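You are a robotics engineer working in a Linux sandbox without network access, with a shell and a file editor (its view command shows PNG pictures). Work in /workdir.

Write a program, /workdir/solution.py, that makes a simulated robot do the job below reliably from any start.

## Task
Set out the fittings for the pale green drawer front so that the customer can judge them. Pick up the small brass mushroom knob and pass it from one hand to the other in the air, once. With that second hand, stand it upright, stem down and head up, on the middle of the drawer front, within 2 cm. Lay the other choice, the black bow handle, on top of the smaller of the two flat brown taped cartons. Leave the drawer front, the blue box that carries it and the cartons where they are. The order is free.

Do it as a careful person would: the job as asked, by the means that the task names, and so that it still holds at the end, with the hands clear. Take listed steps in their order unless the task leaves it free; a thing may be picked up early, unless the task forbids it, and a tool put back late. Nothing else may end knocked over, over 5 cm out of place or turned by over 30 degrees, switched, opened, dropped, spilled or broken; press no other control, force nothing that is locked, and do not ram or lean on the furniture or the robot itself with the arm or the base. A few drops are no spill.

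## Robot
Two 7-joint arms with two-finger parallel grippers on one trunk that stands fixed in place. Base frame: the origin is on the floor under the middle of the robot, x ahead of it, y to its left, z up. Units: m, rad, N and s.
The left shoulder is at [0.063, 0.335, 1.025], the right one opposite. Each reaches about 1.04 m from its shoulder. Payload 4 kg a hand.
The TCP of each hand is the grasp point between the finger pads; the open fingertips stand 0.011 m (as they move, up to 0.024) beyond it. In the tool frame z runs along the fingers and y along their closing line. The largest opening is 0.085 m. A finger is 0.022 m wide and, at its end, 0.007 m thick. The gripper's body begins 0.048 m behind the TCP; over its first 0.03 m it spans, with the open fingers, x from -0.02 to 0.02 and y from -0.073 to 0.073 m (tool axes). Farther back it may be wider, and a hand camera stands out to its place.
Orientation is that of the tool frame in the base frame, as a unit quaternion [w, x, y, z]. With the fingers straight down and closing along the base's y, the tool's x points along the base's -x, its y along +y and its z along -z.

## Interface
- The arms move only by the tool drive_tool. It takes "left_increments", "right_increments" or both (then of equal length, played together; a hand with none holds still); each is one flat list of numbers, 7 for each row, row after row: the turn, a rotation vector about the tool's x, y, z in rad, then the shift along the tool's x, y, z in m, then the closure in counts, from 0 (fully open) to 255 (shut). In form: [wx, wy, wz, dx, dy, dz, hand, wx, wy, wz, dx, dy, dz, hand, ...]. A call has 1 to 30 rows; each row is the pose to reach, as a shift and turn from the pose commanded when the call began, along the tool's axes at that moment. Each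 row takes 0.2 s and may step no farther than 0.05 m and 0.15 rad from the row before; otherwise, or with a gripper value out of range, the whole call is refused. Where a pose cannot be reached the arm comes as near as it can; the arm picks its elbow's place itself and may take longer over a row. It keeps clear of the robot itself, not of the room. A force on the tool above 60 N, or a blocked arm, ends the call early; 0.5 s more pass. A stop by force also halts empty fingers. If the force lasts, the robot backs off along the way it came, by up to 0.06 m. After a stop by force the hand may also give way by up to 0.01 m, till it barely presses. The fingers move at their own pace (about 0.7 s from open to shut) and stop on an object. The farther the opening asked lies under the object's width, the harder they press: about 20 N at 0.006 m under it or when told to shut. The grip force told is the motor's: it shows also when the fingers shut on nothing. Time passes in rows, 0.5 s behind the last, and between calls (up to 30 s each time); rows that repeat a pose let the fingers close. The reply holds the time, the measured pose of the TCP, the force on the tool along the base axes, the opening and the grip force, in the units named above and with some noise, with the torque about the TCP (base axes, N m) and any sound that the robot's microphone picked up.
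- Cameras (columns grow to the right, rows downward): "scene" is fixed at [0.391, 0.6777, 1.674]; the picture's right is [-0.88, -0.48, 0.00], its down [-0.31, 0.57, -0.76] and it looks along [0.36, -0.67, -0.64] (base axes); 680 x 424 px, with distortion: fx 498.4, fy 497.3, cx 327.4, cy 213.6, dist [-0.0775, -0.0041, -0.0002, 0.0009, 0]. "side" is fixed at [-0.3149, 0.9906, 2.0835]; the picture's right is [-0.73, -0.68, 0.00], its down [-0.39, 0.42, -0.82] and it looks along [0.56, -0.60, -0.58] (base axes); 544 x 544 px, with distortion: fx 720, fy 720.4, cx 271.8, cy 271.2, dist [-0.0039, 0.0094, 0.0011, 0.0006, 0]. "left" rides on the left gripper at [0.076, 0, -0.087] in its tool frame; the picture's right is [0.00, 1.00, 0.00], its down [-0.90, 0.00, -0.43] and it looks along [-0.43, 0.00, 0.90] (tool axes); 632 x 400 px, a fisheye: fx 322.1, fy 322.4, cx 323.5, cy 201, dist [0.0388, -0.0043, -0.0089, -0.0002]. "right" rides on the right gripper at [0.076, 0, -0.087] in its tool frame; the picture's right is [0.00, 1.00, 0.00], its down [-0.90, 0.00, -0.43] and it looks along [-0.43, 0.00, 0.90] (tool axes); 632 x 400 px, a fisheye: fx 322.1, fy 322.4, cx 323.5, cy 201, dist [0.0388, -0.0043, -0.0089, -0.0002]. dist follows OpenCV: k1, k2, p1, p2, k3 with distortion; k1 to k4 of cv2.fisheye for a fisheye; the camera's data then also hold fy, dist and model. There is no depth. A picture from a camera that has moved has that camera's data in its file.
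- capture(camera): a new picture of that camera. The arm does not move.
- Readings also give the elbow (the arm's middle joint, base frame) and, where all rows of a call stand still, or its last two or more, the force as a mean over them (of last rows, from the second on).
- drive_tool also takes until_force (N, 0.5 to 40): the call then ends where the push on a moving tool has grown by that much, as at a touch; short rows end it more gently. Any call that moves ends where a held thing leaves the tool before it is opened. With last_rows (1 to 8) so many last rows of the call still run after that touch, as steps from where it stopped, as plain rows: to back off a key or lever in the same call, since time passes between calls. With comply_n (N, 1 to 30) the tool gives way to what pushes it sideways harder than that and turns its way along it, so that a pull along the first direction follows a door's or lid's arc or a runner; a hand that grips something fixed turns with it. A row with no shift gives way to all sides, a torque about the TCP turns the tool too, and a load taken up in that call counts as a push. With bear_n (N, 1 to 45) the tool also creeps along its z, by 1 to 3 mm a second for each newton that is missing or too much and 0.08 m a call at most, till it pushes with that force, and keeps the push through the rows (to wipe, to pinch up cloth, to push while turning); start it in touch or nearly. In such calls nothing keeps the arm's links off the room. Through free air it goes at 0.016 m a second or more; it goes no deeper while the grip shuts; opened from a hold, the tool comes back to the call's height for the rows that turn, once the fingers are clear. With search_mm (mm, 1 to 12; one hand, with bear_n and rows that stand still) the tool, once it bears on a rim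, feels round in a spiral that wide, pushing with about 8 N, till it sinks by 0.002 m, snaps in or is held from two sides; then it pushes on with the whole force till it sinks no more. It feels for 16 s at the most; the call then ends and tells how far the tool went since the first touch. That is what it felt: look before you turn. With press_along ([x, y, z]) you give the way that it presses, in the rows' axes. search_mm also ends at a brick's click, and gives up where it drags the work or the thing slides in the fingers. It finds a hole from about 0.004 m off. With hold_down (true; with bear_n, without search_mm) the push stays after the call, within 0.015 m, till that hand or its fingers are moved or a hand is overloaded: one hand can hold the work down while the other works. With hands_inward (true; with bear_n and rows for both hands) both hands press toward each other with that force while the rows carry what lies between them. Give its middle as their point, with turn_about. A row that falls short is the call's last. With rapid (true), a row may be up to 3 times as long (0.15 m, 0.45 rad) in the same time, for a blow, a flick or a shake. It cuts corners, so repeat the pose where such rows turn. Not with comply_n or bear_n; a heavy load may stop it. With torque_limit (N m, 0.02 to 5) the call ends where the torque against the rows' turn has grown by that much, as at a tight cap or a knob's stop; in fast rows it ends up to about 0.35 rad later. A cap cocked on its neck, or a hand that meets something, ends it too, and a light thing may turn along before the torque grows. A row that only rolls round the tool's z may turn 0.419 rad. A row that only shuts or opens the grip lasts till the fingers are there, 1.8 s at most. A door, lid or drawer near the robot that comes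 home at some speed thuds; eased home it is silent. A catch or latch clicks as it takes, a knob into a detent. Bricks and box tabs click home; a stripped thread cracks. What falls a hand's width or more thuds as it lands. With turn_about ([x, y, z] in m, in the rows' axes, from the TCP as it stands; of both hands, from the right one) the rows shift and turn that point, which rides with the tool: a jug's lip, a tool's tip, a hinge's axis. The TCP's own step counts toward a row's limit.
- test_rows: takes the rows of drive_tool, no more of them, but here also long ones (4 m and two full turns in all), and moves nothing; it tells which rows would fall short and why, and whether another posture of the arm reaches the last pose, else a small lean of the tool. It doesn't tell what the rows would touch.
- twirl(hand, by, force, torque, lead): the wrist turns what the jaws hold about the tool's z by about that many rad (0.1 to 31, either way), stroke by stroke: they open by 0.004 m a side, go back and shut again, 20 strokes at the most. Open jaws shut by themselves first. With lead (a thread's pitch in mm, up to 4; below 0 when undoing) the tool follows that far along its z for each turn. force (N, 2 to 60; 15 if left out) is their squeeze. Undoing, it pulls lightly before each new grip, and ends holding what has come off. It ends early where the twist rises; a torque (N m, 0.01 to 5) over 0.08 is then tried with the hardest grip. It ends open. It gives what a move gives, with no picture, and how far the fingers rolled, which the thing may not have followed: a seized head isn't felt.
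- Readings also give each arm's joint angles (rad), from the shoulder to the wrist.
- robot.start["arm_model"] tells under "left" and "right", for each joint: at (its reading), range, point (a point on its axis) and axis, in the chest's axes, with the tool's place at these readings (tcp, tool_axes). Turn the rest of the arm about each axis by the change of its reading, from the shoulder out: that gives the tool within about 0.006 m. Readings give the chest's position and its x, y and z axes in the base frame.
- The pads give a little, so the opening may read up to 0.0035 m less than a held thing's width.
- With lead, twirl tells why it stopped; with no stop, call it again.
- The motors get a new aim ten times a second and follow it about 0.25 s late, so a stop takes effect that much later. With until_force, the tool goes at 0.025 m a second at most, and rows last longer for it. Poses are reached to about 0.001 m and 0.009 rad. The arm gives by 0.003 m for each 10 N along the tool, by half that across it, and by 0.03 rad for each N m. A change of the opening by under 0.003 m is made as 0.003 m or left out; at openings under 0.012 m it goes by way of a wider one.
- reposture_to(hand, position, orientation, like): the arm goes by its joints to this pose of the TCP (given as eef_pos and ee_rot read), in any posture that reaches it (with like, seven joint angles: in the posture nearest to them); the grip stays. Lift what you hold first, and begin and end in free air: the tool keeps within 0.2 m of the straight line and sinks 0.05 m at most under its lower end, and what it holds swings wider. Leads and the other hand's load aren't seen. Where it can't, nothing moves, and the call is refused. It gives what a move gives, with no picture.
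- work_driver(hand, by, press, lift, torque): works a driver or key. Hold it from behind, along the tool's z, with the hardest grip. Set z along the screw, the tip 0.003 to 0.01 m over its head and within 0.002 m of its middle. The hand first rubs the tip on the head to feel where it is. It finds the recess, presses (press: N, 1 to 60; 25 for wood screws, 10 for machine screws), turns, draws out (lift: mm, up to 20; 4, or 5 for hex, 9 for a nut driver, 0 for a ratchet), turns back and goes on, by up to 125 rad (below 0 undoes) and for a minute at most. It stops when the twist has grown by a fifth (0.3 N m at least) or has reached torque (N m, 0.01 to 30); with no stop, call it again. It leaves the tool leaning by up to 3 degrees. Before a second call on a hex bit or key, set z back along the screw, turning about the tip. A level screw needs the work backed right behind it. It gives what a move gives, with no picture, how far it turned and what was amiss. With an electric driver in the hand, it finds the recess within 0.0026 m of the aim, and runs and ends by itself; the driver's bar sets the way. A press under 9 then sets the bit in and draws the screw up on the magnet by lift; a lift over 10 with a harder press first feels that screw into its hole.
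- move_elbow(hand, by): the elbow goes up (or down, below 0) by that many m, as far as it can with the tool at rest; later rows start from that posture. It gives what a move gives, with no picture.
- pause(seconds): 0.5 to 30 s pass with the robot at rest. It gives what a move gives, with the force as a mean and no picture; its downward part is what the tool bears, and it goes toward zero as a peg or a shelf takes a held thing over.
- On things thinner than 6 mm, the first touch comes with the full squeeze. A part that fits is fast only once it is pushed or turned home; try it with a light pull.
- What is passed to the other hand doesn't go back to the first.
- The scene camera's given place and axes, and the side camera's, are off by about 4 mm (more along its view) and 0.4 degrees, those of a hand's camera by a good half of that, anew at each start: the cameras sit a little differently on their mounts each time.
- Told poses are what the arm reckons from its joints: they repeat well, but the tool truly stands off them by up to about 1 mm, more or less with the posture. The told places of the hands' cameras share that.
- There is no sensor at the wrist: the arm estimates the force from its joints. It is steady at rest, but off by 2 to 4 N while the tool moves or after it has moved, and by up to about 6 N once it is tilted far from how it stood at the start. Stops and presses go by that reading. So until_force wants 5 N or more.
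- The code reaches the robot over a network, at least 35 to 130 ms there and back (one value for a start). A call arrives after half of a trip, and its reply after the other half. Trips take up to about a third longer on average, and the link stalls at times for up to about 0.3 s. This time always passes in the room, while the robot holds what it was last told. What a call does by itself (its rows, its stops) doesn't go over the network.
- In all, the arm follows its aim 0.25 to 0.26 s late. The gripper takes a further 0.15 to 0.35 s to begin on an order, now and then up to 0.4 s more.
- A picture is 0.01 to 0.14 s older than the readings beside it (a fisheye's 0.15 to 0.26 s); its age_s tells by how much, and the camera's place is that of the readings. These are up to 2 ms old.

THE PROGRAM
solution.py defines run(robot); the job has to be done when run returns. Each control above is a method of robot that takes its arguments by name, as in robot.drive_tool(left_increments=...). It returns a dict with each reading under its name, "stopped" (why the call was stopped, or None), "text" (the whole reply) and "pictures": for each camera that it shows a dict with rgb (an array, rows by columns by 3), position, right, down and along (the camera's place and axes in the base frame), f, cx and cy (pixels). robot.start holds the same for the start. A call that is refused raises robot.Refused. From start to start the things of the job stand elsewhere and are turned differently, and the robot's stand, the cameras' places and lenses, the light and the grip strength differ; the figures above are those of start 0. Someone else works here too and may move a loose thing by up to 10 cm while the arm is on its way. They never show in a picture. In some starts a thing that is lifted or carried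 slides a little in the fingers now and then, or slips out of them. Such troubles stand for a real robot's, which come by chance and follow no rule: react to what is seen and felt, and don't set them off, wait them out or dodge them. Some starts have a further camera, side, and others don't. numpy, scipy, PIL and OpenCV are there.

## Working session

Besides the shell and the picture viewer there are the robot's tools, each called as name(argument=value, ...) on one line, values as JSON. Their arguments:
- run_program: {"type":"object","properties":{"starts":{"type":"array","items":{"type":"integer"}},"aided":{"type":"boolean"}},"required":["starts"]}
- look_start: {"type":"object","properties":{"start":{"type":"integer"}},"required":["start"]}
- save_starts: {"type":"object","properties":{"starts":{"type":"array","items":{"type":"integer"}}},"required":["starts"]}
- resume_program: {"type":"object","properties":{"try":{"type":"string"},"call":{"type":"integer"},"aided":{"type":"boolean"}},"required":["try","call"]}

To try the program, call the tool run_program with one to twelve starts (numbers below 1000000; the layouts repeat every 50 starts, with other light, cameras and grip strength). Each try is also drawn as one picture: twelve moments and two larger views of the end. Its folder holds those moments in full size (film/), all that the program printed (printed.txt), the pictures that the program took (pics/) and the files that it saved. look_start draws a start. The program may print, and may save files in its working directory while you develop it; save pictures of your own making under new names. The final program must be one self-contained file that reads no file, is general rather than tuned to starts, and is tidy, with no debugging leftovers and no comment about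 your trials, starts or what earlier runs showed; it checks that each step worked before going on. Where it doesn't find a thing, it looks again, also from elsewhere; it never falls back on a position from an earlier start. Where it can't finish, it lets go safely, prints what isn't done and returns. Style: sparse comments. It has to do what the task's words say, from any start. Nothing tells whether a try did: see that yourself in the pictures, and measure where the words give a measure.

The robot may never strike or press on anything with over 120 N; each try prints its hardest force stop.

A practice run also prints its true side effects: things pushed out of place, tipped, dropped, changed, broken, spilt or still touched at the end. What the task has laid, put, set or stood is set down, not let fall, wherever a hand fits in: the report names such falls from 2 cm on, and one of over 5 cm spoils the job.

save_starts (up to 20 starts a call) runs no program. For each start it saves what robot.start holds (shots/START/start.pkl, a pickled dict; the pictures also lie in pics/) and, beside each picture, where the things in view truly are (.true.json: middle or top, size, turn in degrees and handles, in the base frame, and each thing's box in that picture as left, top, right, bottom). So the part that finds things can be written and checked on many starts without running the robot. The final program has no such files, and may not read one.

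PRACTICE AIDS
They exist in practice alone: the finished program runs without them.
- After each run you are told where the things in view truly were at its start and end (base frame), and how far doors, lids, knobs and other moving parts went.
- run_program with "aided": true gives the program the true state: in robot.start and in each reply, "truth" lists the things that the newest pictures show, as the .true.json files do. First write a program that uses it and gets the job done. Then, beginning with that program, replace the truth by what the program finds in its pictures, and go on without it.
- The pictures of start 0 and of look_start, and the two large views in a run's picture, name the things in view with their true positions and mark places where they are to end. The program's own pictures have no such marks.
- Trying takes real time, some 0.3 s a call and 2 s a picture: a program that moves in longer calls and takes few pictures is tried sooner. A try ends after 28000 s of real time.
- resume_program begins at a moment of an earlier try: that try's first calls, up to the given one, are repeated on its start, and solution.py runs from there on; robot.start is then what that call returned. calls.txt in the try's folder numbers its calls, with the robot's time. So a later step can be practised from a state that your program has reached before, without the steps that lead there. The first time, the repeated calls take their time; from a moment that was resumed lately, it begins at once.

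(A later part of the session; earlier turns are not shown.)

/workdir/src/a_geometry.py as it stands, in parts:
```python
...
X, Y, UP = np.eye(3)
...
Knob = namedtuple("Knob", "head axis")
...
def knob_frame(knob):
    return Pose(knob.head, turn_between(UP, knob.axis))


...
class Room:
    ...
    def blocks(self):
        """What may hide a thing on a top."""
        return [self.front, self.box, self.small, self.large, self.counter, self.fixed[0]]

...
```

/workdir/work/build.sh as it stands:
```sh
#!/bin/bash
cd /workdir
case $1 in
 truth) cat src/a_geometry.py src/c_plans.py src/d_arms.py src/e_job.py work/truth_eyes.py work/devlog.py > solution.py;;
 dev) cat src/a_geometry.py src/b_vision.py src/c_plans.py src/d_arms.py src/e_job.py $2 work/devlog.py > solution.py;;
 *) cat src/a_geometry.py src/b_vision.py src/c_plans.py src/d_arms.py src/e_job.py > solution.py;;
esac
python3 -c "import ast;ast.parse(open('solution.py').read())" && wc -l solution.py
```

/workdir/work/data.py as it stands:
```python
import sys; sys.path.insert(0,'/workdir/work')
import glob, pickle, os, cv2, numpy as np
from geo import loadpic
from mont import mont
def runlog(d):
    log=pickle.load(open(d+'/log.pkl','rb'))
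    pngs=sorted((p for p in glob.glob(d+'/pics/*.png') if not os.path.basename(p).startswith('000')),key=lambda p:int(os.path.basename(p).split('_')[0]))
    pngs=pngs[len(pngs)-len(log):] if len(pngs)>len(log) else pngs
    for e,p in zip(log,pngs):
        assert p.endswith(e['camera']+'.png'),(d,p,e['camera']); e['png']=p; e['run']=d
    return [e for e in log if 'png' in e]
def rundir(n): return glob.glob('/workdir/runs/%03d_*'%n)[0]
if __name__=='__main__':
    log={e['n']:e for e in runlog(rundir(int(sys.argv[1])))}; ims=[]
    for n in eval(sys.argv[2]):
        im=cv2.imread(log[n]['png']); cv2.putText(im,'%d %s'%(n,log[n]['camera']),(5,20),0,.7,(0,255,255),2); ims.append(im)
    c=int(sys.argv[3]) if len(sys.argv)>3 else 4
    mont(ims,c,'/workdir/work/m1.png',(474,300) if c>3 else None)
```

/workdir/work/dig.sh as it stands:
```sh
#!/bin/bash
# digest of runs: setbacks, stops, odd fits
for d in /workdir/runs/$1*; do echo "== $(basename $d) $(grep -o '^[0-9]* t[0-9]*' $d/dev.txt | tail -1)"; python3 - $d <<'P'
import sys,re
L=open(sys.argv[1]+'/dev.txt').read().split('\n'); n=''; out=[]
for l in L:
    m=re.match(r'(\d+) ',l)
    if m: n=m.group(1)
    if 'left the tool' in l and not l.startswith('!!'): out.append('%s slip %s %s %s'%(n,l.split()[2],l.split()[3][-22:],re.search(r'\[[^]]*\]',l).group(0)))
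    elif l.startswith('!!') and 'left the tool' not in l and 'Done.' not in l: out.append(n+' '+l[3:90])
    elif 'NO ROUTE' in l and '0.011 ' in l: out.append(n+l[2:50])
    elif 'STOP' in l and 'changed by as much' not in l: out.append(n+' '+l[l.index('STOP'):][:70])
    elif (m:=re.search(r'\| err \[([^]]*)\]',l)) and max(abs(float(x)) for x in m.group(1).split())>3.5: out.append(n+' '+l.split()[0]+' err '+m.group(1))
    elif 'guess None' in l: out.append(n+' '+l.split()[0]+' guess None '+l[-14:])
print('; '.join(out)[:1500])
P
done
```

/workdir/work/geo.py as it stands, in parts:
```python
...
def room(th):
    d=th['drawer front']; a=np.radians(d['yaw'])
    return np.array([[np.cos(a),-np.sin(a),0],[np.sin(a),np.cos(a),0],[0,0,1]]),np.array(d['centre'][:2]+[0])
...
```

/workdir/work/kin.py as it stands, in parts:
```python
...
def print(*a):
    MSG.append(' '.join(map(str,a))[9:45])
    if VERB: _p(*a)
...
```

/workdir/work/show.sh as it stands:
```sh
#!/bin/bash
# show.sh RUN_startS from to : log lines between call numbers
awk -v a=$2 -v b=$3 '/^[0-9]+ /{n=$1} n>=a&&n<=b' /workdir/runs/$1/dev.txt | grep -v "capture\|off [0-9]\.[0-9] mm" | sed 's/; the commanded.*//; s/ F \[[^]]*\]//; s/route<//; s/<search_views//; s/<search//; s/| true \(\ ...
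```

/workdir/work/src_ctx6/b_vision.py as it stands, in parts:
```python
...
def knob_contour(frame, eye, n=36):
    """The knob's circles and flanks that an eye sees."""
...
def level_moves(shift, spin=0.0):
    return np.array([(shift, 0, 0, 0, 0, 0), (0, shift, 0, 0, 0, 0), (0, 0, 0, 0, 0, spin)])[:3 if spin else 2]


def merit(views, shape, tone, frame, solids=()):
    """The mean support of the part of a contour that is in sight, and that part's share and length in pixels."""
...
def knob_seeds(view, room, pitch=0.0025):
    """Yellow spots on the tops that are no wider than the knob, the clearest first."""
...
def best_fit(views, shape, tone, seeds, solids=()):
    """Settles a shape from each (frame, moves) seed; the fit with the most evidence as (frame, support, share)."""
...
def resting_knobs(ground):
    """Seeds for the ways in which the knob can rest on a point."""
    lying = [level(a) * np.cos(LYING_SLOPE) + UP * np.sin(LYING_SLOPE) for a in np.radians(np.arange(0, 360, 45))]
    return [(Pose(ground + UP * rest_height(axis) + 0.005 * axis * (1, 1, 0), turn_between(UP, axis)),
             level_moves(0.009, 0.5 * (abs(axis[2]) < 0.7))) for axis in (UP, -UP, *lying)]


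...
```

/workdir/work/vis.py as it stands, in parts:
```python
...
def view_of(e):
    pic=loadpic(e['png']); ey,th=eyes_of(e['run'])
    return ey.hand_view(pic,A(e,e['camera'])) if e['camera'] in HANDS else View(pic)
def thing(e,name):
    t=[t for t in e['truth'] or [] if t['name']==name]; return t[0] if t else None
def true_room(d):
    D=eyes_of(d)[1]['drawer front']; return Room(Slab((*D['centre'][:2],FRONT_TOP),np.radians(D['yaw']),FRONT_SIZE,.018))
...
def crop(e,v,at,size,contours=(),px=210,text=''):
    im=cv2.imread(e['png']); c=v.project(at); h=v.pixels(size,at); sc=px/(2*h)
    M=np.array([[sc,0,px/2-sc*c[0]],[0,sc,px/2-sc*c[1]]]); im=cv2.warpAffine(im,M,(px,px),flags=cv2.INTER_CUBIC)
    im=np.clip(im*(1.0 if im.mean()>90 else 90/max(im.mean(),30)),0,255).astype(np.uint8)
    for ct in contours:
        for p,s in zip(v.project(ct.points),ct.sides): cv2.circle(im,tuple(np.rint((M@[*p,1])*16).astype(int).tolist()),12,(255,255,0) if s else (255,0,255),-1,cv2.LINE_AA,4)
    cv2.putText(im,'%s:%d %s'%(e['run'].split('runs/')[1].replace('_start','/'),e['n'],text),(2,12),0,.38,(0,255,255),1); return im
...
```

```bash
cd /workdir; work/build.sh dev; work/dig.sh 022 | cut -c1-700; work/show.sh 022_start7 18 50 200; echo; work/show.sh 022_start20 18 60 200
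```

```text
1892 solution.py
== 022_start10 83 t153
21 DROP 5 (-0.06, 0.125, 1.08); 24 Setback: dropped on purpose
== 022_start11 104 t208
21 spot_held_knob err 0.4 0.2 3.8; 21 DROP 6 (-0.05, 0.075, 1.12); 24 Setback: dropped on purpose; 76 NO ROUTE right 0.011 spacing -0.037 t0.0
== 022_start13 100 t198
21 DROP 7 (-0.1, 0.05, 1.13); 24 Setback: dropped on purpose; 73 NO ROUTE right 0.011 spacing -0.062 t0.0
== 022_start15 67 t124
21 DROP 8 (-0.085, 0.305, 1.02); 24 Setback: dropped on purpose; 27 spot_knob err -4.5  0.3  0. ; 29 spot_knob guess None  [[0.4, 0.52]]; 29 Setback: the knob is not where it was; 33 spot_knob guess None [[0.63, 0.39]]; 35 spot_knob guess None [[1.17, 0.18]]; 37 spot_knob guess None 0 [[0.0, 0.0]]; 40 spot_held_knob guess None  [0.75, 0.13]]
== 022_start18 64 t130
21 DROP 9 (-0.14, 0.33, 1.0); 24 Setback: dropped on purpose
== 022_start20 159 t302
9 spot_knob err 13.7  5.4 -0.5; 21 spot_held_knob err 0.3 0.  5. ; 21 DROP 10 (-0.21, 0.2, 0.96); 24 Setback: dropped on purpose; 27 spot_knob err -2.2 -5.   0. ; 29 Setback: the knob has moved; 32 spot_knob err -3.6 -0.9  0. ; 34 Setback: the knob has moved; 37 spot_knob err -4.2  2.6  0. ; 39 Setback: the knob has moved; 44 Setback: the knob has moved; 47 spot_knob err -3.7 -4.1  0. ; 49 Setback: the knob has moved; 52 spot_knob err -6.8  4.5  0. ; 54 Setback: the knob has moved; 59 Setback: the knob has moved; 64 Setback: the knob has moved; 69 Setback: the knob has moved; 72 spot_knob err -4.4  1.7  0. ; 74 Setback: the knob has moved; 79 Setback: the knob has moved; 82 spot_knob err -4.
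== 022_start22 104 t192
21 DROP 11 (-0.105, 0.2, 1.04); 24 Setback: dropped on purpose; 77 NO ROUTE right 0.011 spacing -0.049 t0.0
== 022_start3 105 t203
21 DROP 0 (-0.095, 0.27, 1.01); 24 Setback: dropped on purpose; 43 slip L route<go<carry [0.736, 0.284, 1.085]; 58 spot_held_knob err  0.1 -1.1  4.2; 77 NO ROUTE right 0.011 spacing -0.057 t0.0
== 022_start4 85 t191
21 spot_held_knob err  0.9 -1.4  3.8; 21 DROP 1 (-0.13, 0.25, 1.02); 24 Setback: dropped on purpose; 58 NO ROUTE left 0.011 spacing 0.032 t3.4
== 022_start6 63 t125
21 DROP 2 (-0.115, 0.15, 1.03); 24 Setback: dropped on purpose; 36 spot_held_knob guess None  [0.96, 0.29]]
== 022_start7 1045 t2153
21 DROP 3 (-0.16, 0.2, 0.99); 24 Setback: dropped on purpose; 66 Setback: the knob was not found; 109 Setback: the knob was not found; 152 Setback: the knob was not found; 195 Setback: the knob was not found; 238 Setback: the knob was not found; 281 Setback: the knob was not found; 309 spot_knob guess None [[0.27, 0.66]]; 326 Setback: the knob was not found; 369 Setback: the knob was not found; 412 Setback: the knob was not found; 440 spot_knob guess None [[0.25, 0.69]]; 457 Setback: the knob was not found; 494 Setback: the knob was not found; 536 Setback: the knob was not found; 579 Setback: the knob was not found; 607 spot_knob guess None [[0.24, 0.66]]; 624 Setback: the knob was not found
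== 022_start9 91 t166
21 DROP 4 (-0.12, 0.1, 1.05); 23 slip L route<go<carry [0.769, 0.309, 1.034]; 31 spot_knob guess None 0 [[0.2, 1.0]]; 31 Setback: the knob is not where it was; 43 spot_held_knob err  0.5 -0.3  3.8
   spot_knob guess at [0.764 0.422 0.988] tilt 0 az 0 | err [1.2 0.3 0. ] T[0.763, 0.422, 0.988] tilt 0 yaw 9.0 [[1.12, 1.0]]
19 t37 L jaws<grip<pick<pick_knob 1 [0.757, 0.421, 1.006] q [-0.1, 0.6, 0.0, 1.5, -0.0, 0.4, 0.0] w31.0   
20 t38 L grip<pick<pick_knob 2 [0.757, 0.421, 1.006] q [-0.1, 0.6, 0.0, 1.5, -0.0, 0.4, 0.0] w31.0   
   spot_held_knob guess at [0.764 0.422 0.988] tilt 0 az 5 hold [ 0.1 -0.1 11.2] a50 ay-0.00 | err [ 1.2  0.2 -0. ] T[0.763, 0.422, 0.988] tilt 0 yaw 9.0 [[1.04, 0.78], [1.07, 0.79]]
!! DROP 3 (-0.16, 0.2, 0.99)
22 t40 L line<carry<_drop_once<set_down 5 [0.757, 0.421, 1.024] q [-0.1, 0.5, 0.0, 1.4, -0.0, 0.5, 0.0] w31.0   
23 t42 L go<carry 8 [0.656, 0.379, 1.0] q [-0.0, 0.4, 0.1, 1.6, -0.1, 0.6, -0.2] w31.0   
24 t44 L jaws<_drop_once<set_down 1 [0.656, 0.378, 1.0] q [-0.0, 0.4, 0.1, 1.6, -0.1, 0.6, -0.2] w43.2  [('heard', 'thud')] 
!! Setback: dropped on purpose
26 t47 L go<look_at 5 [0.578, 0.373, 0.912] q [-0.1, 0.4, 0.0, 1.9, -0.0, 0.5, 0.0] w43.6   
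   measured [0.3  0.14] kept 
   spot_knob  None  [[0.34, 1.0]]
   spot_knob  None  [[0.31, 1.0]]
   spot_knob  None  [[0.31, 0.48]]
   spot_knob  None  [[0.43, 0.93]]
   spot_knob  None  [[0.47, 1.0]]
32 t54 L go<look_at 7 [0.512, 0.364, 0.922] q [0.2, 0.4, 0.3, 1.9, 0.0, 0.7, -0.6] w43.2   
   measured [0.3  0.14] kept err [ 1.5 -0.8]
   spot_knob  None  [[0.31, 1.0]]
34 t57 L go<look_at 11 [0.577, 0.45, 1.04] q [-1.2, 0.4, -0.8, 1.8, -0.5, 0.6, 1.2] w43.2   
   measured [0.3  0.14] kept err [ 1.5 -0.8]
   spot_knob  None  [[0.21, 0.49]]
36 t61 L go<look_at 11 [0.504, 0.136, 0.922] q [0.2, 0.4, -0.3, 1.8, 0.2, 0.7, -0.2] w43.2   
   measured [0.3  0.14] kept 
   spot_knob  None  [[0.22, 0.6]]
38 t66 L go<look_at 15 [0.74, 0.236, 1.132] q [0.5, 0.7, 0.2, 0.9, 0.7, 1.3, -1.3] w43.2   
   measured [0.3  0.14] moved [-1.2  1.8] yaw -0.1 err [0.3 1. ]
   spot_knob  None  [[0.35, 0.92]]
40 t70 L rest<go 12 [0.471, 0.396, 1.304] q [0.5, -0.4, 0.3, 1.8, 0.5, 0.8, -0.5] w43.6   
41 t73 L unwind<rest<go<look_at<examine<sightings 0 [0.472, 0.396, 1.305] q [-0.2, -0.4, 0.0, 1.8, -0.0, 0.7, 0.0] w43.2   
42 t75 R go<look_at 6 [0.617, -0.42, 1.224] q [-0.2, 0.1, 0.0, 1.4, -0.0, 0.9, 0.0] w85.3   
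43 t79 R go<look_at 17 [0.566, 0.098, 1.028] q [1.0, 0.7, -0.1, 1.3, 1.0, 1.1, -1.7] w85.3   
   measured [0.3  0.14] moved [ 4.8 -0.5] yaw 0.3 err [5.1 0.5]
   spot_knob  None  [[0.41, 0.48]]
45 t84 R rest<go 18 [0.478, -0.398, 1.305] q [0.7, -0.4, 0.4, 1.8, 0.7, 0.9, -0.6] w85.3   
46 t87 R unwind<rest<go<look_at<examine<sightings 0 [0.478, -0.398, 1.305] q [-0.1, -0.4, 0.0, 1.8, -0.0, 0.7, 0.0] w85.3   
47 t89 L go<look_at 6 [0.611, 0.416, 1.224] q [-0.1, 0.1, 0.0, 1.4, -0.0, 0.9, 0.0] w43.2   
48 t92 L go<look_at 9 [0.812, 0.357, 1.083] q [-0.1, 0.6, -0.0, 1.3, 0.0, 0.5, 0.0] w43.6   
   measured [0.3  0.14] kept err [5.1 0.5]
   spot_knob  None  [[0.52, 0.83]]
50 t95 L go<look_at 8 [0.687, 0.206, 1.175] q [0.1, 0.2, -0.1, 1.5, 0.0, 0.6, -0.0] w43.6   

   spot_knob guess at [0.931 0.358 0.988] tilt 0 az 0 | err [0.9 0.6 0. ] T[0.93, 0.357, 0.988] tilt 0 yaw 110.0 [[0.95, 1.0]]
19 t36 L jaws<grip<pick<pick_knob 1 [0.923, 0.357, 1.006] q [-0.0, 1.0, 0.0, 0.6, -0.0, 0.8, 0.0] w31.7   
20 t37 L grip<pick<pick_knob 2 [0.923, 0.357, 1.006] q [-0.0, 1.0, 0.0, 0.6, -0.0, 0.8, 0.0] w31.7   
   spot_held_knob guess at [0.93  0.357 0.993] tilt 0 az -180 hold [3.2 0.1 7.5] a50 ay0.00 | err [0.3 0.  5. ] T[0.93, 0.357, 0.988] tilt 0 yaw 110.0 [[0.99, 0.74], [1.02, 0.74]]
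!! DROP 10 (-0.21, 0.2, 0.96)
22 t39 L line<carry<_drop_once<set_down 5 [0.923, 0.357, 1.024] q [-0.0, 1.0, 0.0, 0.6, -0.0, 0.9, 0.0] w31.7   
23 t44 L go<carry 18 [0.605, 0.381, 0.966] q [-0.1, 0.5, 0.0, 1.5, -0.0, 0.9, 0.0] w31.7   
24 t45 L jaws<_drop_once<set_down 1 [0.605, 0.381, 0.967] q [-0.1, 0.5, 0.0, 1.5, -0.0, 0.9, 0.0] w43.9  [('heard', 'thud')] 
!! Setback: dropped on purpose
26 t48 L go<look_at 3 [0.552, 0.377, 0.924] q [-0.1, 0.4, 0.0, 1.8, -0.0, 0.7, 0.0] w43.9   
   measured [0.3  0.14] kept err [0.2 1.8]
   spot_knob  at [0.63  0.47  0.766] tilt 0 az 0 | err [-2.2 -5.   0. ] T[0.632, 0.475, 0.766] tilt 180 yaw -151.0 [[1.07, 1.0]]
28 t53 L go<pick 11 [0.603, 0.419, 0.833] q [0.8, 1.0, 0.9, 1.9, 0.1, 0.3, -1.4] w43.9   cpu 2.3
   spot_knob guess at [0.631 0.475 0.766] tilt 180 az 0 | err [-0.6  0.3  0. ] T[0.632, 0.475, 0.766] tilt 180 yaw -151.0 [[1.21, 1.0]]
!! Setback: the knob has moved
30 t56 L withdraw<back_off 8 [0.586, 0.388, 0.868] q [0.9, 0.9, 1.0, 1.9, 0.1, 0.4, -1.4] w43.9   
31 t58 L go<look_at 6 [0.571, 0.418, 0.904] q [0.3, 0.5, 0.5, 1.8, 0.0, 0.6, -0.7] w43.9   
   measured [0.3  0.14] kept err [0.2 1.8]
   spot_knob  at [0.628 0.474 0.766] tilt 0 az 0 | err [-3.6 -0.9  0. ] T[0.632, 0.475, 0.766] tilt 180 yaw -151.0 [[1.05, 1.0]]
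33 t62 L go<pick 6 [0.601, 0.424, 0.833] q [0.8, 1.0, 1.0, 1.9, 0.0, 0.3, -1.3] w43.9   cpu 2.0
   spot_knob guess at [0.633 0.476 0.766] tilt 180 az 0 | err [0.5 0.7 0. ] T[0.632, 0.475, 0.766] tilt 180 yaw -151.0 [[1.17, 1.0]]
!! Setback: the knob has moved
35 t64 L withdraw<back_off 8 [0.584, 0.393, 0.868] q [0.9, 0.9, 1.0, 1.9, 0.0, 0.4, -1.4] w43.9   
36 t68 L go<look_at 13 [0.548, 0.501, 0.934] q [-1.0, 0.5, -0.7, 1.8, 0.2, 0.6, 0.6] w43.9   
   measured [0.3  0.14] kept err [0.2 1.8]
   spot_knob  at [0.628 0.478 0.766] tilt 0 az 0 | err [-4.2  2.6  0. ] T[0.632, 0.475, 0.766] tilt 180 yaw -151.0 [[1.14, 1.0]]
38 t73 L go<pick 13 [0.601, 0.427, 0.833] q [0.8, 1.0, 1.0, 1.9, -0.2, 0.3, -1.1] w43.9   cpu 2.2
   spot_knob guess at [0.632 0.476 0.766] tilt 180 az 0 | err [-0.1  0.7  0. ] T[0.632, 0.475, 0.766] tilt 180 yaw -151.0 [[1.18, 1.0]]
!! Setback: the knob has moved
40 t76 L withdraw<back_off 8 [0.584, 0.396, 0.868] q [1.0, 1.0, 1.1, 1.9, -0.2, 0.4, -1.2] w43.9   
41 t79 L go<look_at 10 [0.564, 0.459, 0.911] q [-0.2, 0.4, 0.1, 1.8, -0.1, 0.6, 0.1] w43.9   
   measured [0.3  0.14] kept err [0.2 1.8]
   spot_knob  at [0.629 0.475 0.766] tilt 0 az 0 | err [-2.6  0.3  0. ] T[0.632, 0.475, 0.766] tilt 180 yaw -151.0 [[1.05, 1.0]]
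43 t83 L go<pick 9 [0.597, 0.428, 0.833] q [0.8, 1.0, 1.0, 2.0, -0.3, 0.2, -0.9] w43.9   cpu 2.3
   spot_knob guess at [0.632 0.476 0.766] tilt 180 az 0 | err [0.2 0.9 0. ] T[0.632, 0.475, 0.766] tilt 180 yaw -151.0 [[1.18, 1.0]]
!! Setback: the knob has moved
45 t86 L withdraw<back_off 8 [0.577, 0.398, 0.868] q [1.0, 0.9, 1.1, 2.0, -0.3, 0.3, -1.0] w43.9   
46 t87 L go<look_at 3 [0.577, 0.384, 0.887] q [0.8, 0.8, 1.0, 1.8, -0.3, 0.6, -0.9] w43.9   
   measured [0.3  0.14] kept err [0.2 1.8]
   spot_knob  at [0.628 0.471 0.766] tilt 0 az 0 | err [-3.7 -4.1  0. ] T[0.632, 0.475, 0.766] tilt 180 yaw -151.0 [[1.04, 1.0]]
48 t90 L go<pick 4 [0.601, 0.421, 0.833] q [0.9, 1.0, 1.1, 1.9, -0.3, 0.3, -1.0] w43.9   cpu 1.9
   spot_knob guess at [0.632 0.476 0.766] tilt 180 az 0 | err [-0.4  0.8  0. ] T[0.632, 0.475, 0.766] tilt 180 yaw -151.0 [[1.17, 1.0]]
!! Setback: the knob has moved
50 t93 L withdraw<back_off 8 [0.584, 0.39, 0.868] q [1.0, 1.0, 1.2, 1.9, -0.3, 0.4, -1.0] w43.9   
51 t98 L go<look_at 15 [0.522, 0.543, 0.944] q [-1.5, 1.0, -1.4, 1.7, 0.7, 0.9, 0.5] w43.9   
   spot_knob  at [0.625 0.479 0.766] tilt 0 az 0 | err [-6.8  4.5  0. ] T[0.632, 0.475, 0.766] tilt 180 yaw -151.0 [[1.17, 1.0]]
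53 t104 L go<pick 17 [0.597, 0.436, 0.838] q [0.7, 0.9, 0.9, 1.9, -0.2, 0.2, -1.0] w43.9   cpu 2.0
   spot_knob guess at [0.632 0.476 0.766] tilt 180 az 0 | err [0.1 0.7 0. ] T[0.632, 0.475, 0.766] tilt 180 yaw -151.0 [[1.23, 1.0]]
!! Setback: the knob has moved
55 t106 L withdraw<back_off 8 [0.579, 0.409, 0.876] q [0.9, 0.8, 1.0, 2.0, -0.1, 0.3, -1.0] w43.9   
56 t109 L go<look_at 8 [0.564, 0.459, 0.911] q [-0.2, 0.4, 0.1, 1.8, -0.1, 0.6, 0.1] w43.9   
   measured [0.3  0.14] kept err [0.2 1.8]
   spot_knob  at [0.63  0.475 0.766] tilt 0 az 0 | err [-2.1  0.3  0. ] T[0.632, 0.475, 0.766] tilt 180 yaw -151.0 [[1.05, 1.0]]
58 t113 L go<pick 9 [0.598, 0.428, 0.832] q [0.8, 1.0, 1.0, 2.0, -0.3, 0.2, -0.9] w43.9   cpu 2.1
   spot_knob guess at [0.631 0.476 0.766] tilt 180 az 0 | err [-0.5  0.7  0. ] T[0.632, 0.475, 0.766] tilt 180 yaw -151.0 [[1.16, 1.0]]
!! Setback: the knob has moved
60 t116 L withdraw<back_off 8 [0.578, 0.398, 0.868] q [1.0, 0.9, 1.1, 2.0, -0.3, 0.3, -1.0] w43.9   
```

View /workdir/runs/022_start7/film.png

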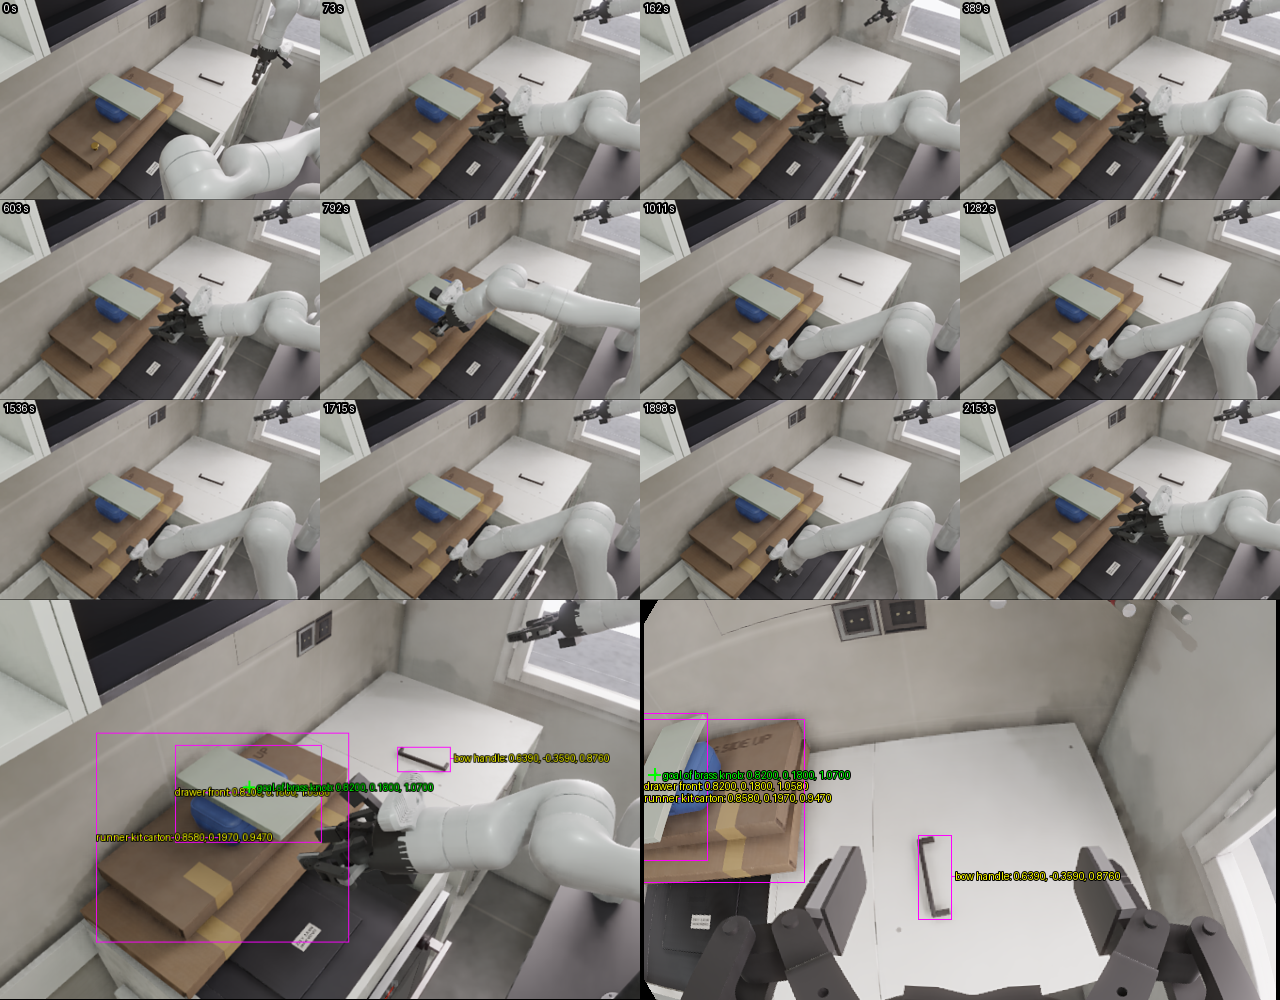

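```bash
cd /workdir/work; cat > t42.py <<'E'
from vis import *
d='/workdir/runs/022_start20'; room=true_room(d); ims=[]
for e in runlog(d):
    if e['n'] not in (9,27,32,37,52): continue
    v=view_of(e); t=thing(e,'brass knob'); ax=UP if t['tilt']<10 else -UP; K=Knob(np.array(t['centre'])+.009*ax,ax)
    seeds=[s for g in knob_seeds(v,room) for s in resting_knobs(g)]
    print(e['n'],[np.round(1e3*(g-K.head)[:2]) for g in knob_seeds(v,room)], np.linalg.norm(v.eye-K.head))
    for name,ss in (('all',seeds),('up',seeds[0::10]),('inv',seeds[1::10]),('true',[(knob_frame(K),level_moves(.003))])):
        fr,sup,sh=best_fit([v],knob_contour,'yellow',ss,room.blocks()); m=merit([v],knob_contour,'yellow',fr,room.blocks())
        print('  ',name,np.round(1e3*(fr.p-K.head),1),fr.R[:,2],'%.2f len %.0f ev %.0f'%(m[0],m[2],(m[0]-.35)*m[2]))
        if name in('all','true'): ims.append(crop(e,v,K.head,.035,[knob_contour(fr,v.eye)],text=name))
cv2.imwrite('/tmp/m.png',np.vstack([np.hstack(ims[0::2]),np.hstack(ims[1::2])]))
E
python3 t42.py
```

```text
9 [array([7., 5.]), array([-180., -257.]), array([-248., -257.]), array([-218.,   70.])] 0.4931631905963207
   all [ 5.2  3.5 -6.8] [-0.915 -0.268  0.301] 0.87 len 129 ev 67
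   up [0.6 1.6 0. ] [0. 0. 1.] 0.82 len 134 ev 62
   inv [  6.4   3.3 -18. ] [ 0.  0. -1.] 0.53 len 125 ev 22
   true [0.6 1.6 0. ] [0. 0. 1.] 0.82 len 134 ev 62
27 [array([ 1., -2.]), array([  19., -184.]), array([13., 28.]), array([ -27., -207.])] 0.27988228133158893
   all [-2.2 -5.  18. ] [0. 0. 1.] 1.07 len 225 ev 163
   up [-2.2 -5.  18. ] [0. 0. 1.] 1.07 len 225 ev 163
   inv [-0.6  1.1  0. ] [ 0.  0. -1.] 1.15 len 182 ev 146
   true [-0.6  1.1  0. ] [ 0.  0. -1.] 1.15 len 182 ev 145
32 [array([-2.,  0.]), array([ 73., -58.])] 0.2560138689219632
   all [-3.7 -0.9 18. ] [0. 0. 1.] 1.05 len 246 ev 173
   up [-3.7 -0.9 18. ] [0. 0. 1.] 1.05 len 246 ev 173
   inv [-1.1  1.6  0. ] [ 0.  0. -1.] 1.18 len 204 ev 170
   true [-1.1  1.6  0. ] [ 0.  0. -1.] 1.18 len 204 ev 170
37 [array([-2.,  3.]), array([13., 18.]), array([34., 69.]), array([ -29., -212.])] 0.2858719944592466
   all [-4.2  2.6 18. ] [0. 0. 1.] 1.14 len 219 ev 174
   up [-4.2  2.6 18. ] [0. 0. 1.] 1.14 len 219 ev 174
   inv [-1.   1.4  0. ] [ 0.  0. -1.] 1.16 len 182 ev 148
   true [-1.   1.4  0. ] [ 0.  0. -1.] 1.16 len 182 ev 148
52 [array([-2.,  5.]), array([41., 74.]), array([ -34., -190.]), array([ -29., -195.])] 0.31666995932160863
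   all [-6.7  4.5 18. ] [0. 0. 1.] 1.17 len 196 ev 160
   up [-6.7  4.5 18. ] [0. 0. 1.] 1.17 len 196 ev 160
   inv [-1.7  1.3  0. ] [ 0.  0. -1.] 1.17 len 158 ev 130
   true [-1.7  1.3  0. ] [ 0.  0. -1.] 1.17 len 158 ev 130
```

View /tmp/m.png

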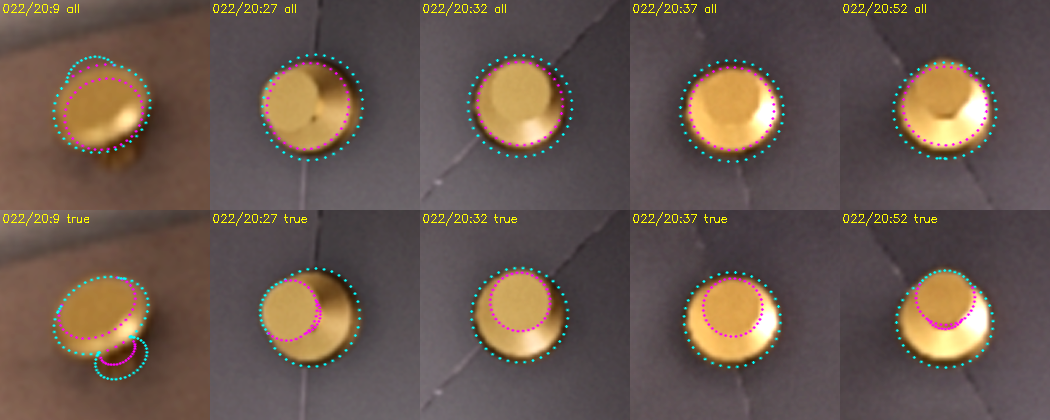

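```bash
cd /workdir; grep -v "capture\|off [0-9]\.[0-9] mm" runs/022_start4/dev.txt | awk '/^[0-9]+ /{n=$1} n>=24' | sed 's/; the commanded.*//; s/route<//; s/| true \(\[[^]]*\]\)/T\1/' | cut -c1-190; cd work; python3 - <<'E'
from vis import *
for r in ('022_start4','022_start22','022_start11'):
  last=None
  for e in runlog('/workdir/runs/'+r):
    t=thing(e,'drawer front'); c=thing(e,'runner kit carton')
    if t and c and (k:=(t['centre'],t['yaw'],c['centre'],c['yaw']))!=last: print(r,e['n'],k,e['who'][:40]); last=k
E
```

```text
24 t44 L jaws<_drop_once<set_down 1 [0.747, 0.427, 1.023] q [-0.2, 0.5, -0.0, 1.8, 0.0, -0.1, 0.0] w43.9 F [1.1, -0.9, -0.8]   
!! Setback: dropped on purpose
26 t48 L go<look_at 5 [0.63, 0.411, 1.042] q [-0.2, 0.2, -0.0, 1.9, 0.0, 0.3, 0.0] w43.9 F [1.1, 0.1, -0.7]   
   measured [0.3  0.14] kept err [14.2 -1.9]
   spot_knob  at [0.742 0.404 0.932] tilt 73 az -94 | err [ 1.4 -2.  -0.5] T[0.741, 0.406, 0.933] tilt 72 yaw -150.0 [[0.7, 1.0]]
28 t52 L go<pick 9 [0.703, 0.341, 0.983] q [0.9, 1.0, 1.1, 1.5, 0.1, 0.7, -1.3] w43.9 F [0.9, -1.1, -0.5]   cpu 2.0
   spot_knob guess at [0.742 0.405 0.932] tilt 73 az -91 | err [ 1.3 -0.7 -0.5] T[0.741, 0.406, 0.933] tilt 72 yaw -150.0 [[0.79, 1.0]]
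30 t55 L line<pick<pick_knob 6 [0.723, 0.37, 0.959] q [0.8, 1.0, 1.1, 1.4, 0.1, 0.7, -1.3] w43.9 F [0.7, -0.9, -0.4]   
   spot_knob guess at [0.742 0.405 0.932] tilt 73 az -92 | err [ 1.3 -1.1 -0.5] T[0.741, 0.406, 0.933] tilt 72 yaw -150.0 [[0.78, 1.0]]
32 t57 L touch<reach<pick<pick_knob 9 [0.735, 0.39, 0.943] q [0.8, 1.0, 1.0, 1.4, 0.1, 0.6, -1.3] w43.9 F [0.2, -0.3, -0.1]   
   spot_knob guess at [0.742 0.405 0.932] tilt 73 az -93 | err [ 0.9 -1.4 -0.5] T[0.741, 0.406, 0.933] tilt 72 yaw -150.0 [[0.78, 1.0]]
34 t59 L jaws<grip<pick<pick_knob 1 [0.736, 0.39, 0.944] q [0.8, 1.0, 1.0, 1.4, 0.1, 0.6, -1.3] w27.9 F [0.1, -0.3, 1.1]   
35 t60 L grip<pick<pick_knob 2 [0.736, 0.39, 0.944] q [0.8, 1.0, 1.0, 1.4, 0.1, 0.6, -1.3] w27.9 F [0.4, -0.2, 1.4]   
   spot_held_knob guess at [0.74  0.405 0.935] tilt 73 az -90 hold [-0.1 -0.1 10.1] a105 ay0.52 | err [-0.2 -1.8  3.2] T[0.74, 0.407, 0.932] tilt 73 yaw -147.0 [[0.66, 0.74], [0.78, 0.76]]
37 t63 L line<carry<_drop_once<set_down 5 [0.736, 0.39, 0.961] q [0.8, 1.0, 1.0, 1.4, 0.1, 0.7, -1.3] w27.9 F [0.6, -0.9, -1.0]   
38 t70 L go<carry 29 [0.547, -0.099, 0.91] q [1.5, 0.8, 0.9, 1.9, 0.3, -0.1, -1.1] w27.9 F [1.8, -0.6, -0.9]   
39 t72 L touch<lower<set_down 13 [0.546, -0.099, 0.894] q [1.5, 0.9, 0.9, 1.9, 0.4, -0.2, -1.2] w27.9 F [1.4, -1.4, -0.2] STOP stopped in row 10 (left hand): the force on the tool changed by
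41 t75 L jaws<lower<set_down 1 [0.547, -0.099, 0.894] q [1.5, 0.9, 0.9, 1.9, 0.4, -0.1, -1.2] w43.5 F [1.9, -1.0, -1.1]   
42 t78 L withdraw<lower<set_down 9 [0.494, -0.084, 0.937] q [1.7, 0.7, 1.0, 2.0, 0.0, -0.1, -0.8] w43.5 F [1.9, -0.6, -0.6]   
43 t84 L go<look_at 4 [0.429, -0.078, 0.991] q [0.8, 0.4, -0.4, 1.8, -2.0, -0.9, 1.3] w43.5 F [1.4, -1.5, -0.7]   
   spot_knob  at [ 0.564 -0.097  0.882] tilt 72 az -167 | err [ 1.3 -1.9 -0.5] T[0.563, -0.095, 0.883] tilt 72 yaw 146.0 [[0.79, 1.0]]
45 t88 L go<pick 6 [0.481, -0.116, 0.92] q [1.2, 0.9, -0.1, 1.5, -1.8, -1.3, 0.7] w43.5 F [1.7, -0.8, 0.9]   
   spot_knob guess at [ 0.565 -0.097  0.883] tilt 72 az -167 | err [ 2.4 -2.  -0.5] T[0.563, -0.095, 0.883] tilt 72 yaw 146.0 [[0.96, 1.0]]
47 t90 L line<pick<pick_knob 6 [0.517, -0.108, 0.903] q [1.2, 0.9, -0.1, 1.5, -1.7, -1.2, 0.7] w43.5 F [2.2, -0.6, 0.1]   
   spot_knob guess at [ 0.564 -0.097  0.883] tilt 72 az -167 | err [ 1.  -2.4 -0.5] T[0.563, -0.095, 0.883] tilt 72 yaw 146.0 [[0.95, 1.0]]
49 t92 L touch<reach<pick<pick_knob 9 [0.543, -0.102, 0.891] q [1.1, 1.0, -0.1, 1.5, -1.7, -1.2, 0.7] w43.5 F [1.7, -1.6, -0.6]   
   spot_knob guess at [ 0.564 -0.097  0.883] tilt 73 az -167 | err [ 0.9 -2.2 -0.5] T[0.563, -0.095, 0.883] tilt 72 yaw 146.0 [[0.89, 1.0]]
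51 t94 L jaws<grip<pick<pick_knob 1 [0.542, -0.102, 0.891] q [1.1, 1.0, -0.1, 1.5, -1.7, -1.2, 0.7] w31.6 F [1.5, -1.2, 0.1]   
52 t95 L grip<pick<pick_knob 2 [0.542, -0.102, 0.891] q [1.1, 1.0, -0.1, 1.5, -1.7, -1.2, 0.7] w31.6 F [1.6, -1.0, 0.4]   
   spot_held_knob guess at [ 0.562 -0.097  0.885] tilt 73 az -167 hold [ 2.  -0.  12.5] a97 ay-0.00 | err [-0.6 -2.4  3. ] T[0.563, -0.095, 0.882] tilt 72 yaw 146.0 [[0.82, 0.85], [0.84, 0.8
54 t97 R jaws<pass_knob 1 [0.478, -0.397, 1.305] q [-0.2, -0.4, 0.0, 1.8, -0.0, 0.7, 0.0] w48.3 F [-0.2, 2.0, -0.2]   
55 t99 R pass_knob 6 [0.616, -0.42, 1.225] q [-0.2, 0.1, 0.0, 1.4, -0.0, 0.9, 0.0] w48.3 F [0.5, 1.4, 1.0]   
56 t105 R pass_knob 20 [0.782, 0.122, 1.159] q [0.9, 0.7, 0.7, 1.3, 1.0, -0.3, -0.3] w48.3 F [2.6, 1.3, 0.3]   
   measured [0.3  0.14] moved [-13.8   2.7] yaw -0.1 err [0.4 0.8]
58 t106 L line<carry<_drop_once<pass_knob 5 [0.543, -0.102, 0.909] q [1.1, 0.9, -0.1, 1.5, -1.7, -1.2, 0.8] w31.6 F [1.0, -0.3, -1.4]   
   NO ROUTE left 0.017 spacing 0.032 t3.3
   NO ROUTE left 0.011 spacing 0.032 t3.4
59 t118 R rest<go 21 [0.478, -0.399, 1.305] q [2.4, 0.4, 2.9, 1.8, -0.6, 0.8, 0.6] w48.3 F [0.5, 3.6, -0.9]   cpu 6.8
60 t126 R unwind<rest<go<carry<_drop_once<pass_knob 0 [0.478, -0.4, 1.305] q [-0.2, -0.4, 0.0, 1.8, -0.0, 0.7, 0.0] w48.3 F [0.6, 1.0, 0.2]   
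61 t133 L go<carry 26 [0.857, 0.187, 1.138] q [-0.1, 0.9, 0.1, 0.7, -1.0, 1.1, 1.1] w31.6 F [2.4, -1.7, -1.0]   
62 t135 R go<pass_knob 6 [0.617, -0.421, 1.224] q [-0.2, 0.1, 0.0, 1.4, -0.0, 0.9, 0.0] w48.3 F [-1.3, 2.6, -0.7]   
63 t140 R go<pass_knob 18 [0.782, 0.121, 1.157] q [1.0, 0.8, 0.8, 1.3, 1.1, -0.4, -0.4] w48.3 F [0.4, 1.2, 0.7]   
64 t142 R line<pass_knob 6 [0.822, 0.147, 1.145] q [0.9, 0.9, 0.7, 1.1, 1.2, -0.3, -0.6] w48.3 F [0.6, 1.9, -0.2]   
   spot_held_knob guess at [0.87  0.171 1.13 ] tilt 65 az 131 hold [ 2.  -0.1 12.5] a97 ay-0.00 | err [-0.3 -1.6 -0.5] T[0.87, 0.173, 1.13] tilt 66 yaw 108.0 [[0.87, 0.87], [0.88, 0.87]]
66 t143 R line<pass_knob 3 [0.83, 0.153, 1.142] q [0.9, 0.9, 0.7, 1.1, 1.3, -0.3, -0.7] w48.3 F [0.9, -0.4, 1.1]   
67 t146 R touch<reach<pass_knob 9 [0.855, 0.168, 1.134] q [0.8, 1.0, 0.7, 0.9, 1.5, -0.3, -0.9] w48.3 F [0.2, 1.3, 0.6]   
68 t147 R jaws<grip<pass_knob 1 [0.855, 0.168, 1.134] q [0.8, 1.0, 0.7, 0.9, 1.4, -0.3, -0.9] w31.3 F [-0.6, 0.7, 1.3]   
69 t148 R grip<pass_knob 2 [0.855, 0.168, 1.134] q [0.8, 1.0, 0.7, 0.9, 1.4, -0.3, -0.9] w31.3 F [-0.6, 0.7, 1.3]   
70 t150 L jaws<pass_knob 1 [0.857, 0.186, 1.138] q [-0.1, 0.9, 0.1, 0.7, -1.0, 1.1, 1.1] w40.5 F [2.3, -1.3, -0.8]   
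71 t152 L withdraw<pass_knob 9 [0.817, 0.233, 1.176] q [-0.1, 0.7, 0.1, 0.8, -1.0, 1.2, 1.1] w40.5 F [2.0, -2.5, 0.3]   
   spot_held_knob guess at [0.87  0.174 1.13 ] tilt 65 az 131 hold [ 5.7  0.2 14.4] a14 ay-0.13 | err [ 0.3  1.3 -0.1] T[0.87, 0.173, 1.13] tilt 66 yaw 108.0 [[0.96, 0.84], [0.95, 0.86]]
73 t156 R go<carry 11 [0.854, 0.164, 1.105] q [0.5, 1.0, 0.4, 0.7, 1.4, -0.7, -1.8] w31.3 F [1.2, 0.0, 1.1]   
   spot_held_knob guess at [0.864 0.176 1.097] tilt 1 az 38 hold [ 5.7  0.1 14.4] a14 ay-0.13 | err [ 0.7  0.1 -0.6] T[0.863, 0.176, 1.098] tilt 1 yaw 125.0 [[0.94, 0.87], [0.95, 0.85]]
75 t159 R touch<lower<set_down 10 [0.854, 0.164, 1.088] q [0.5, 1.1, 0.4, 0.8, 1.3, -0.7, -1.7] w31.3 F [2.3, -0.8, 3.8]   
76 t160 R jaws<lower<set_down 1 [0.853, 0.166, 1.087] q [0.5, 1.1, 0.4, 0.8, 1.3, -0.7, -1.7] w43.5 F [0.6, 0.0, 3.7]   
77 t162 R withdraw<lower<set_down 9 [0.814, 0.111, 1.104] q [0.5, 0.9, 0.4, 1.1, 1.2, -0.8, -1.5] w43.9 F [1.5, 0.7, 1.0]   
78 t168 R rest<go 21 [0.478, -0.399, 1.304] q [-0.6, -0.4, -0.2, 1.8, 2.8, -0.8, -2.8] w43.9 F [0.4, 2.0, -0.6]   
79 t178 R unwind<rest<go<look_at<examine<sightings<search 0 [0.478, -0.399, 1.305] q [-0.2, -0.4, 0.0, 1.8, -0.0, 0.7, 0.0] w43.9 F [-1.4, 2.0, 0.8]   
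80 t180 L go<look_at 3 [0.756, 0.265, 1.176] q [-0.1, 0.5, 0.2, 1.0, -0.8, 1.1, 1.1] w40.5 F [2.0, -2.0, 0.0]   
   measured [0.3  0.14] moved [-5.2 -8.7] yaw 1.1 err [-0.8 -0.9]
   spot_knob  at [0.858 0.167 1.08 ] tilt 0 az 0 | err [-0.5 -0.6  0. ] T[0.859, 0.168, 1.08] tilt 0 yaw 126.0 [[1.02, 1.0]]
82 t183 L go<look_at 6 [0.722, 0.196, 1.187] q [0.6, 0.4, 0.6, 1.3, -0.4, 0.7, 0.3] w40.5 F [1.4, -2.3, -0.7]   
   measured [0.3  0.14] moved [0.9 0.2] yaw 1.0 err [ 0.1 -0.7]
   spot_knob  at [0.859 0.167 1.08 ] tilt 0 az 0 | err [ 0.3 -0.8  0. ] T[0.859, 0.168, 1.08] tilt 0 yaw 126.0 [[1.01, 1.0]]
84 t188 L rest<clear_hands 11 [0.471, 0.394, 1.305] q [0.6, -0.5, 0.4, 1.8, 0.6, 0.9, -0.5] w40.5 F [1.8, -1.0, -0.1]   
85 t191 L unwind<rest<clear_hands 0 [0.472, 0.395, 1.305] q [-0.2, -0.4, 0.0, 1.8, -0.0, 0.7, 0.0] w40.5 F [1.2, -1.4, 0.1]   
!! Done.
022_start4 3 ([0.87, 0.18, 1.058], 0.0, [0.908, 0.197, 0.947], -90.0) look<views_in_place<find_front<survey
022_start4 81 ([0.866, 0.173, 1.058], 1.0, [0.908, 0.197, 0.947], -90.0) look<look_at<examine<sightings<search
022_start22 3 ([0.82, 0.18, 1.058], 0.0, [0.858, 0.197, 0.947], -90.0) look<views_in_place<find_front<survey
022_start22 100 ([0.821, 0.179, 1.058], 1.0, [0.858, 0.197, 0.947], -90.0) look<look_at<examine<sightings<search
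022_start11 3 ([0.82, 0.23, 1.058], 0.0, [0.858, 0.247, 0.947], -90.0) look<views_in_place<find_front<survey
022_start11 100 ([0.82, 0.23, 1.058], 0.0, [0.858, 0.247, 0.947], -89.0) look<look_at<examine<sightings<search
```

```bash
cd /workdir; for d in runs/01[678]_* runs/02[12]_*; do echo -n "$(basename $d) "; grep "measured \[0.3  0.14\]" $d/dev.txt | grep -o "err.*" | tr -d '[]' | awk '{e=sqrt($2*$2+$3*$3); if(NR==1) f=e; if(e>m) m=e; l=e} END{printf "first %.1f max %.1f last %.1f\n",f,m,l}'; done | awk '$5>3.5'; sed -n 1,22p runs/022_start4/dev.txt | cut -c1-200
```

```text
016_start10 first 2.4 max 6.8 last 1.2
016_start25 first 1.4 max 7.2 last 1.3
016_start4 first 1.1 max 18.5 last 0.6
016_start8 first 3.7 max 3.7 last 2.4
016_start9 first 1.6 max 4.3 last 0.3
017_start16 first 4.2 max 4.2 last 1.6
017_start19 first 3.3 max 5.5 last 1.3
017_start22 first 1.3 max 3.8 last 2.2
017_start26 first 4.4 max 6.6 last 1.6
017_start27 first 1.7 max 10.8 last 2.1
017_start28 first 3.0 max 4.4 last 2.0
018_start31 first 4.0 max 4.0 last 1.5
018_start33 first 2.3 max 9.8 last 0.7
018_start34 first 3.1 max 6.5 last 1.0
018_start36 first 1.6 max 3.7 last 0.8
021_start41 first 2.6 max 13.1 last 1.1
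021_start42 first 2.9 max 3.6 last 3.6
021_start44 first 1.0 max 6.5 last 0.4
021_start45 first 2.5 max 13.4 last 3.2
021_start46 first 2.1 max 4.9 last 1.1
021_start49 first 0.9 max 8.0 last 1.1
022_start15 first 1.8 max 3.9 last 0.8
022_start3 first 1.0 max 7.1 last 1.5
022_start4 first 1.5 max 14.3 last 0.7
022_start7 first 1.6 max 17.5 last 2.9
1 t8 L unwind<survey 0 [0.472, 0.397, 1.305] q [-0.2, -0.4, 0.0, 1.8, -0.0, 0.7, 0.0] w85.3 F [0.8, -0.7, -0.3]   
2 t16 R unwind<survey 0 [0.478, -0.397, 1.305] q [-0.2, -0.4, -0.0, 1.8, -0.0, 0.7, 0.0] w85.3 F [1.0, 1.7, -2.0]   
3 capture left look<views_in_place<find_front<survey 
4 capture right look<views_in_place<find_front<survey 
5 capture scene views_in_place<find_front<survey 
6 capture side views_in_place<find_front<survey 
7 t20 L route<go<look_at 6 [0.611, 0.415, 1.224] q [-0.1, 0.1, 0.0, 1.4, -0.0, 0.9, 0.0] w85.3 F [1.1, -0.4, -0.1]   
8 t22 L route<go<look_at 7 [0.659, 0.231, 1.23] q [0.1, 0.2, -0.1, 1.4, 0.0, 0.8, -0.0] w85.3 F [2.0, -1.5, -0.3]   
9 capture left look<look_at<survey 
   measured [0.3  0.14] moved [ 1.1 -1.2] yaw -0.3 err [ 0.7 -1.3]
   measured [0.262 0.58 ] moved [0.2 1.2] yaw 0.4 err [ 0.9 -0.2]
   measured [0.31 0.66] moved [1.  0.1] yaw 1.2 
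   spot_knob  at [0.904 0.365 0.988] tilt 0 az 0 | err [ 2.1 -0.7  0. ] | true [0.902, 0.366, 0.988] tilt 0 yaw 143.0 [[0.84, 1.0]]
10 t26 L route<go<look_at 8 [0.767, 0.361, 1.095] q [-0.1, 0.4, -0.0, 1.4, 0.0, 0.4, 0.0] w85.3 F [1.0, -0.4, -1.0]   
11 capture left look<look_at<examine<sightings<search 
   measured [0.3  0.14] moved [13.5 -0.7] yaw -0.1 err [14.2 -1.9]
   spot_knob  at [0.902 0.364 0.988] tilt 0 az 0 | err [ 0.4 -1.9  0. ] | true [0.902, 0.366, 0.988] tilt 0 yaw 143.0 [[0.94, 1.0]]
12 t29 L jaws<pick<pick_knob 1 [0.767, 0.36, 1.095] q [-0.1, 0.4, -0.0, 1.4, 0.0, 0.4, 0.0] w44.5 F [1.2, -0.5, -0.8]   cpu 1.5
13 t30 L route<go<pick 4 [0.85, 0.362, 1.059] q [-0.0, 0.7, -0.0, 1.0, 0.0, 0.7, 0.0] w44.5 F [1.2, -0.5, -1.4]   
14 capture left look<pick<pick_knob 
   spot_knob guess at [0.903 0.364 0.988] tilt 0 az 0 | err [ 0.6 -1.5  0. ] | true [0.902, 0.366, 0.988] tilt 0 yaw 143.0 [[1.09, 1.0]]
15 t32 L line<pick<pick_knob 6 [0.876, 0.364, 1.028] q [-0.0, 0.8, -0.0, 0.9, 0.0, 0.7, 0.0] w44.5 F [1.0, -0.9, -1.6]   
```

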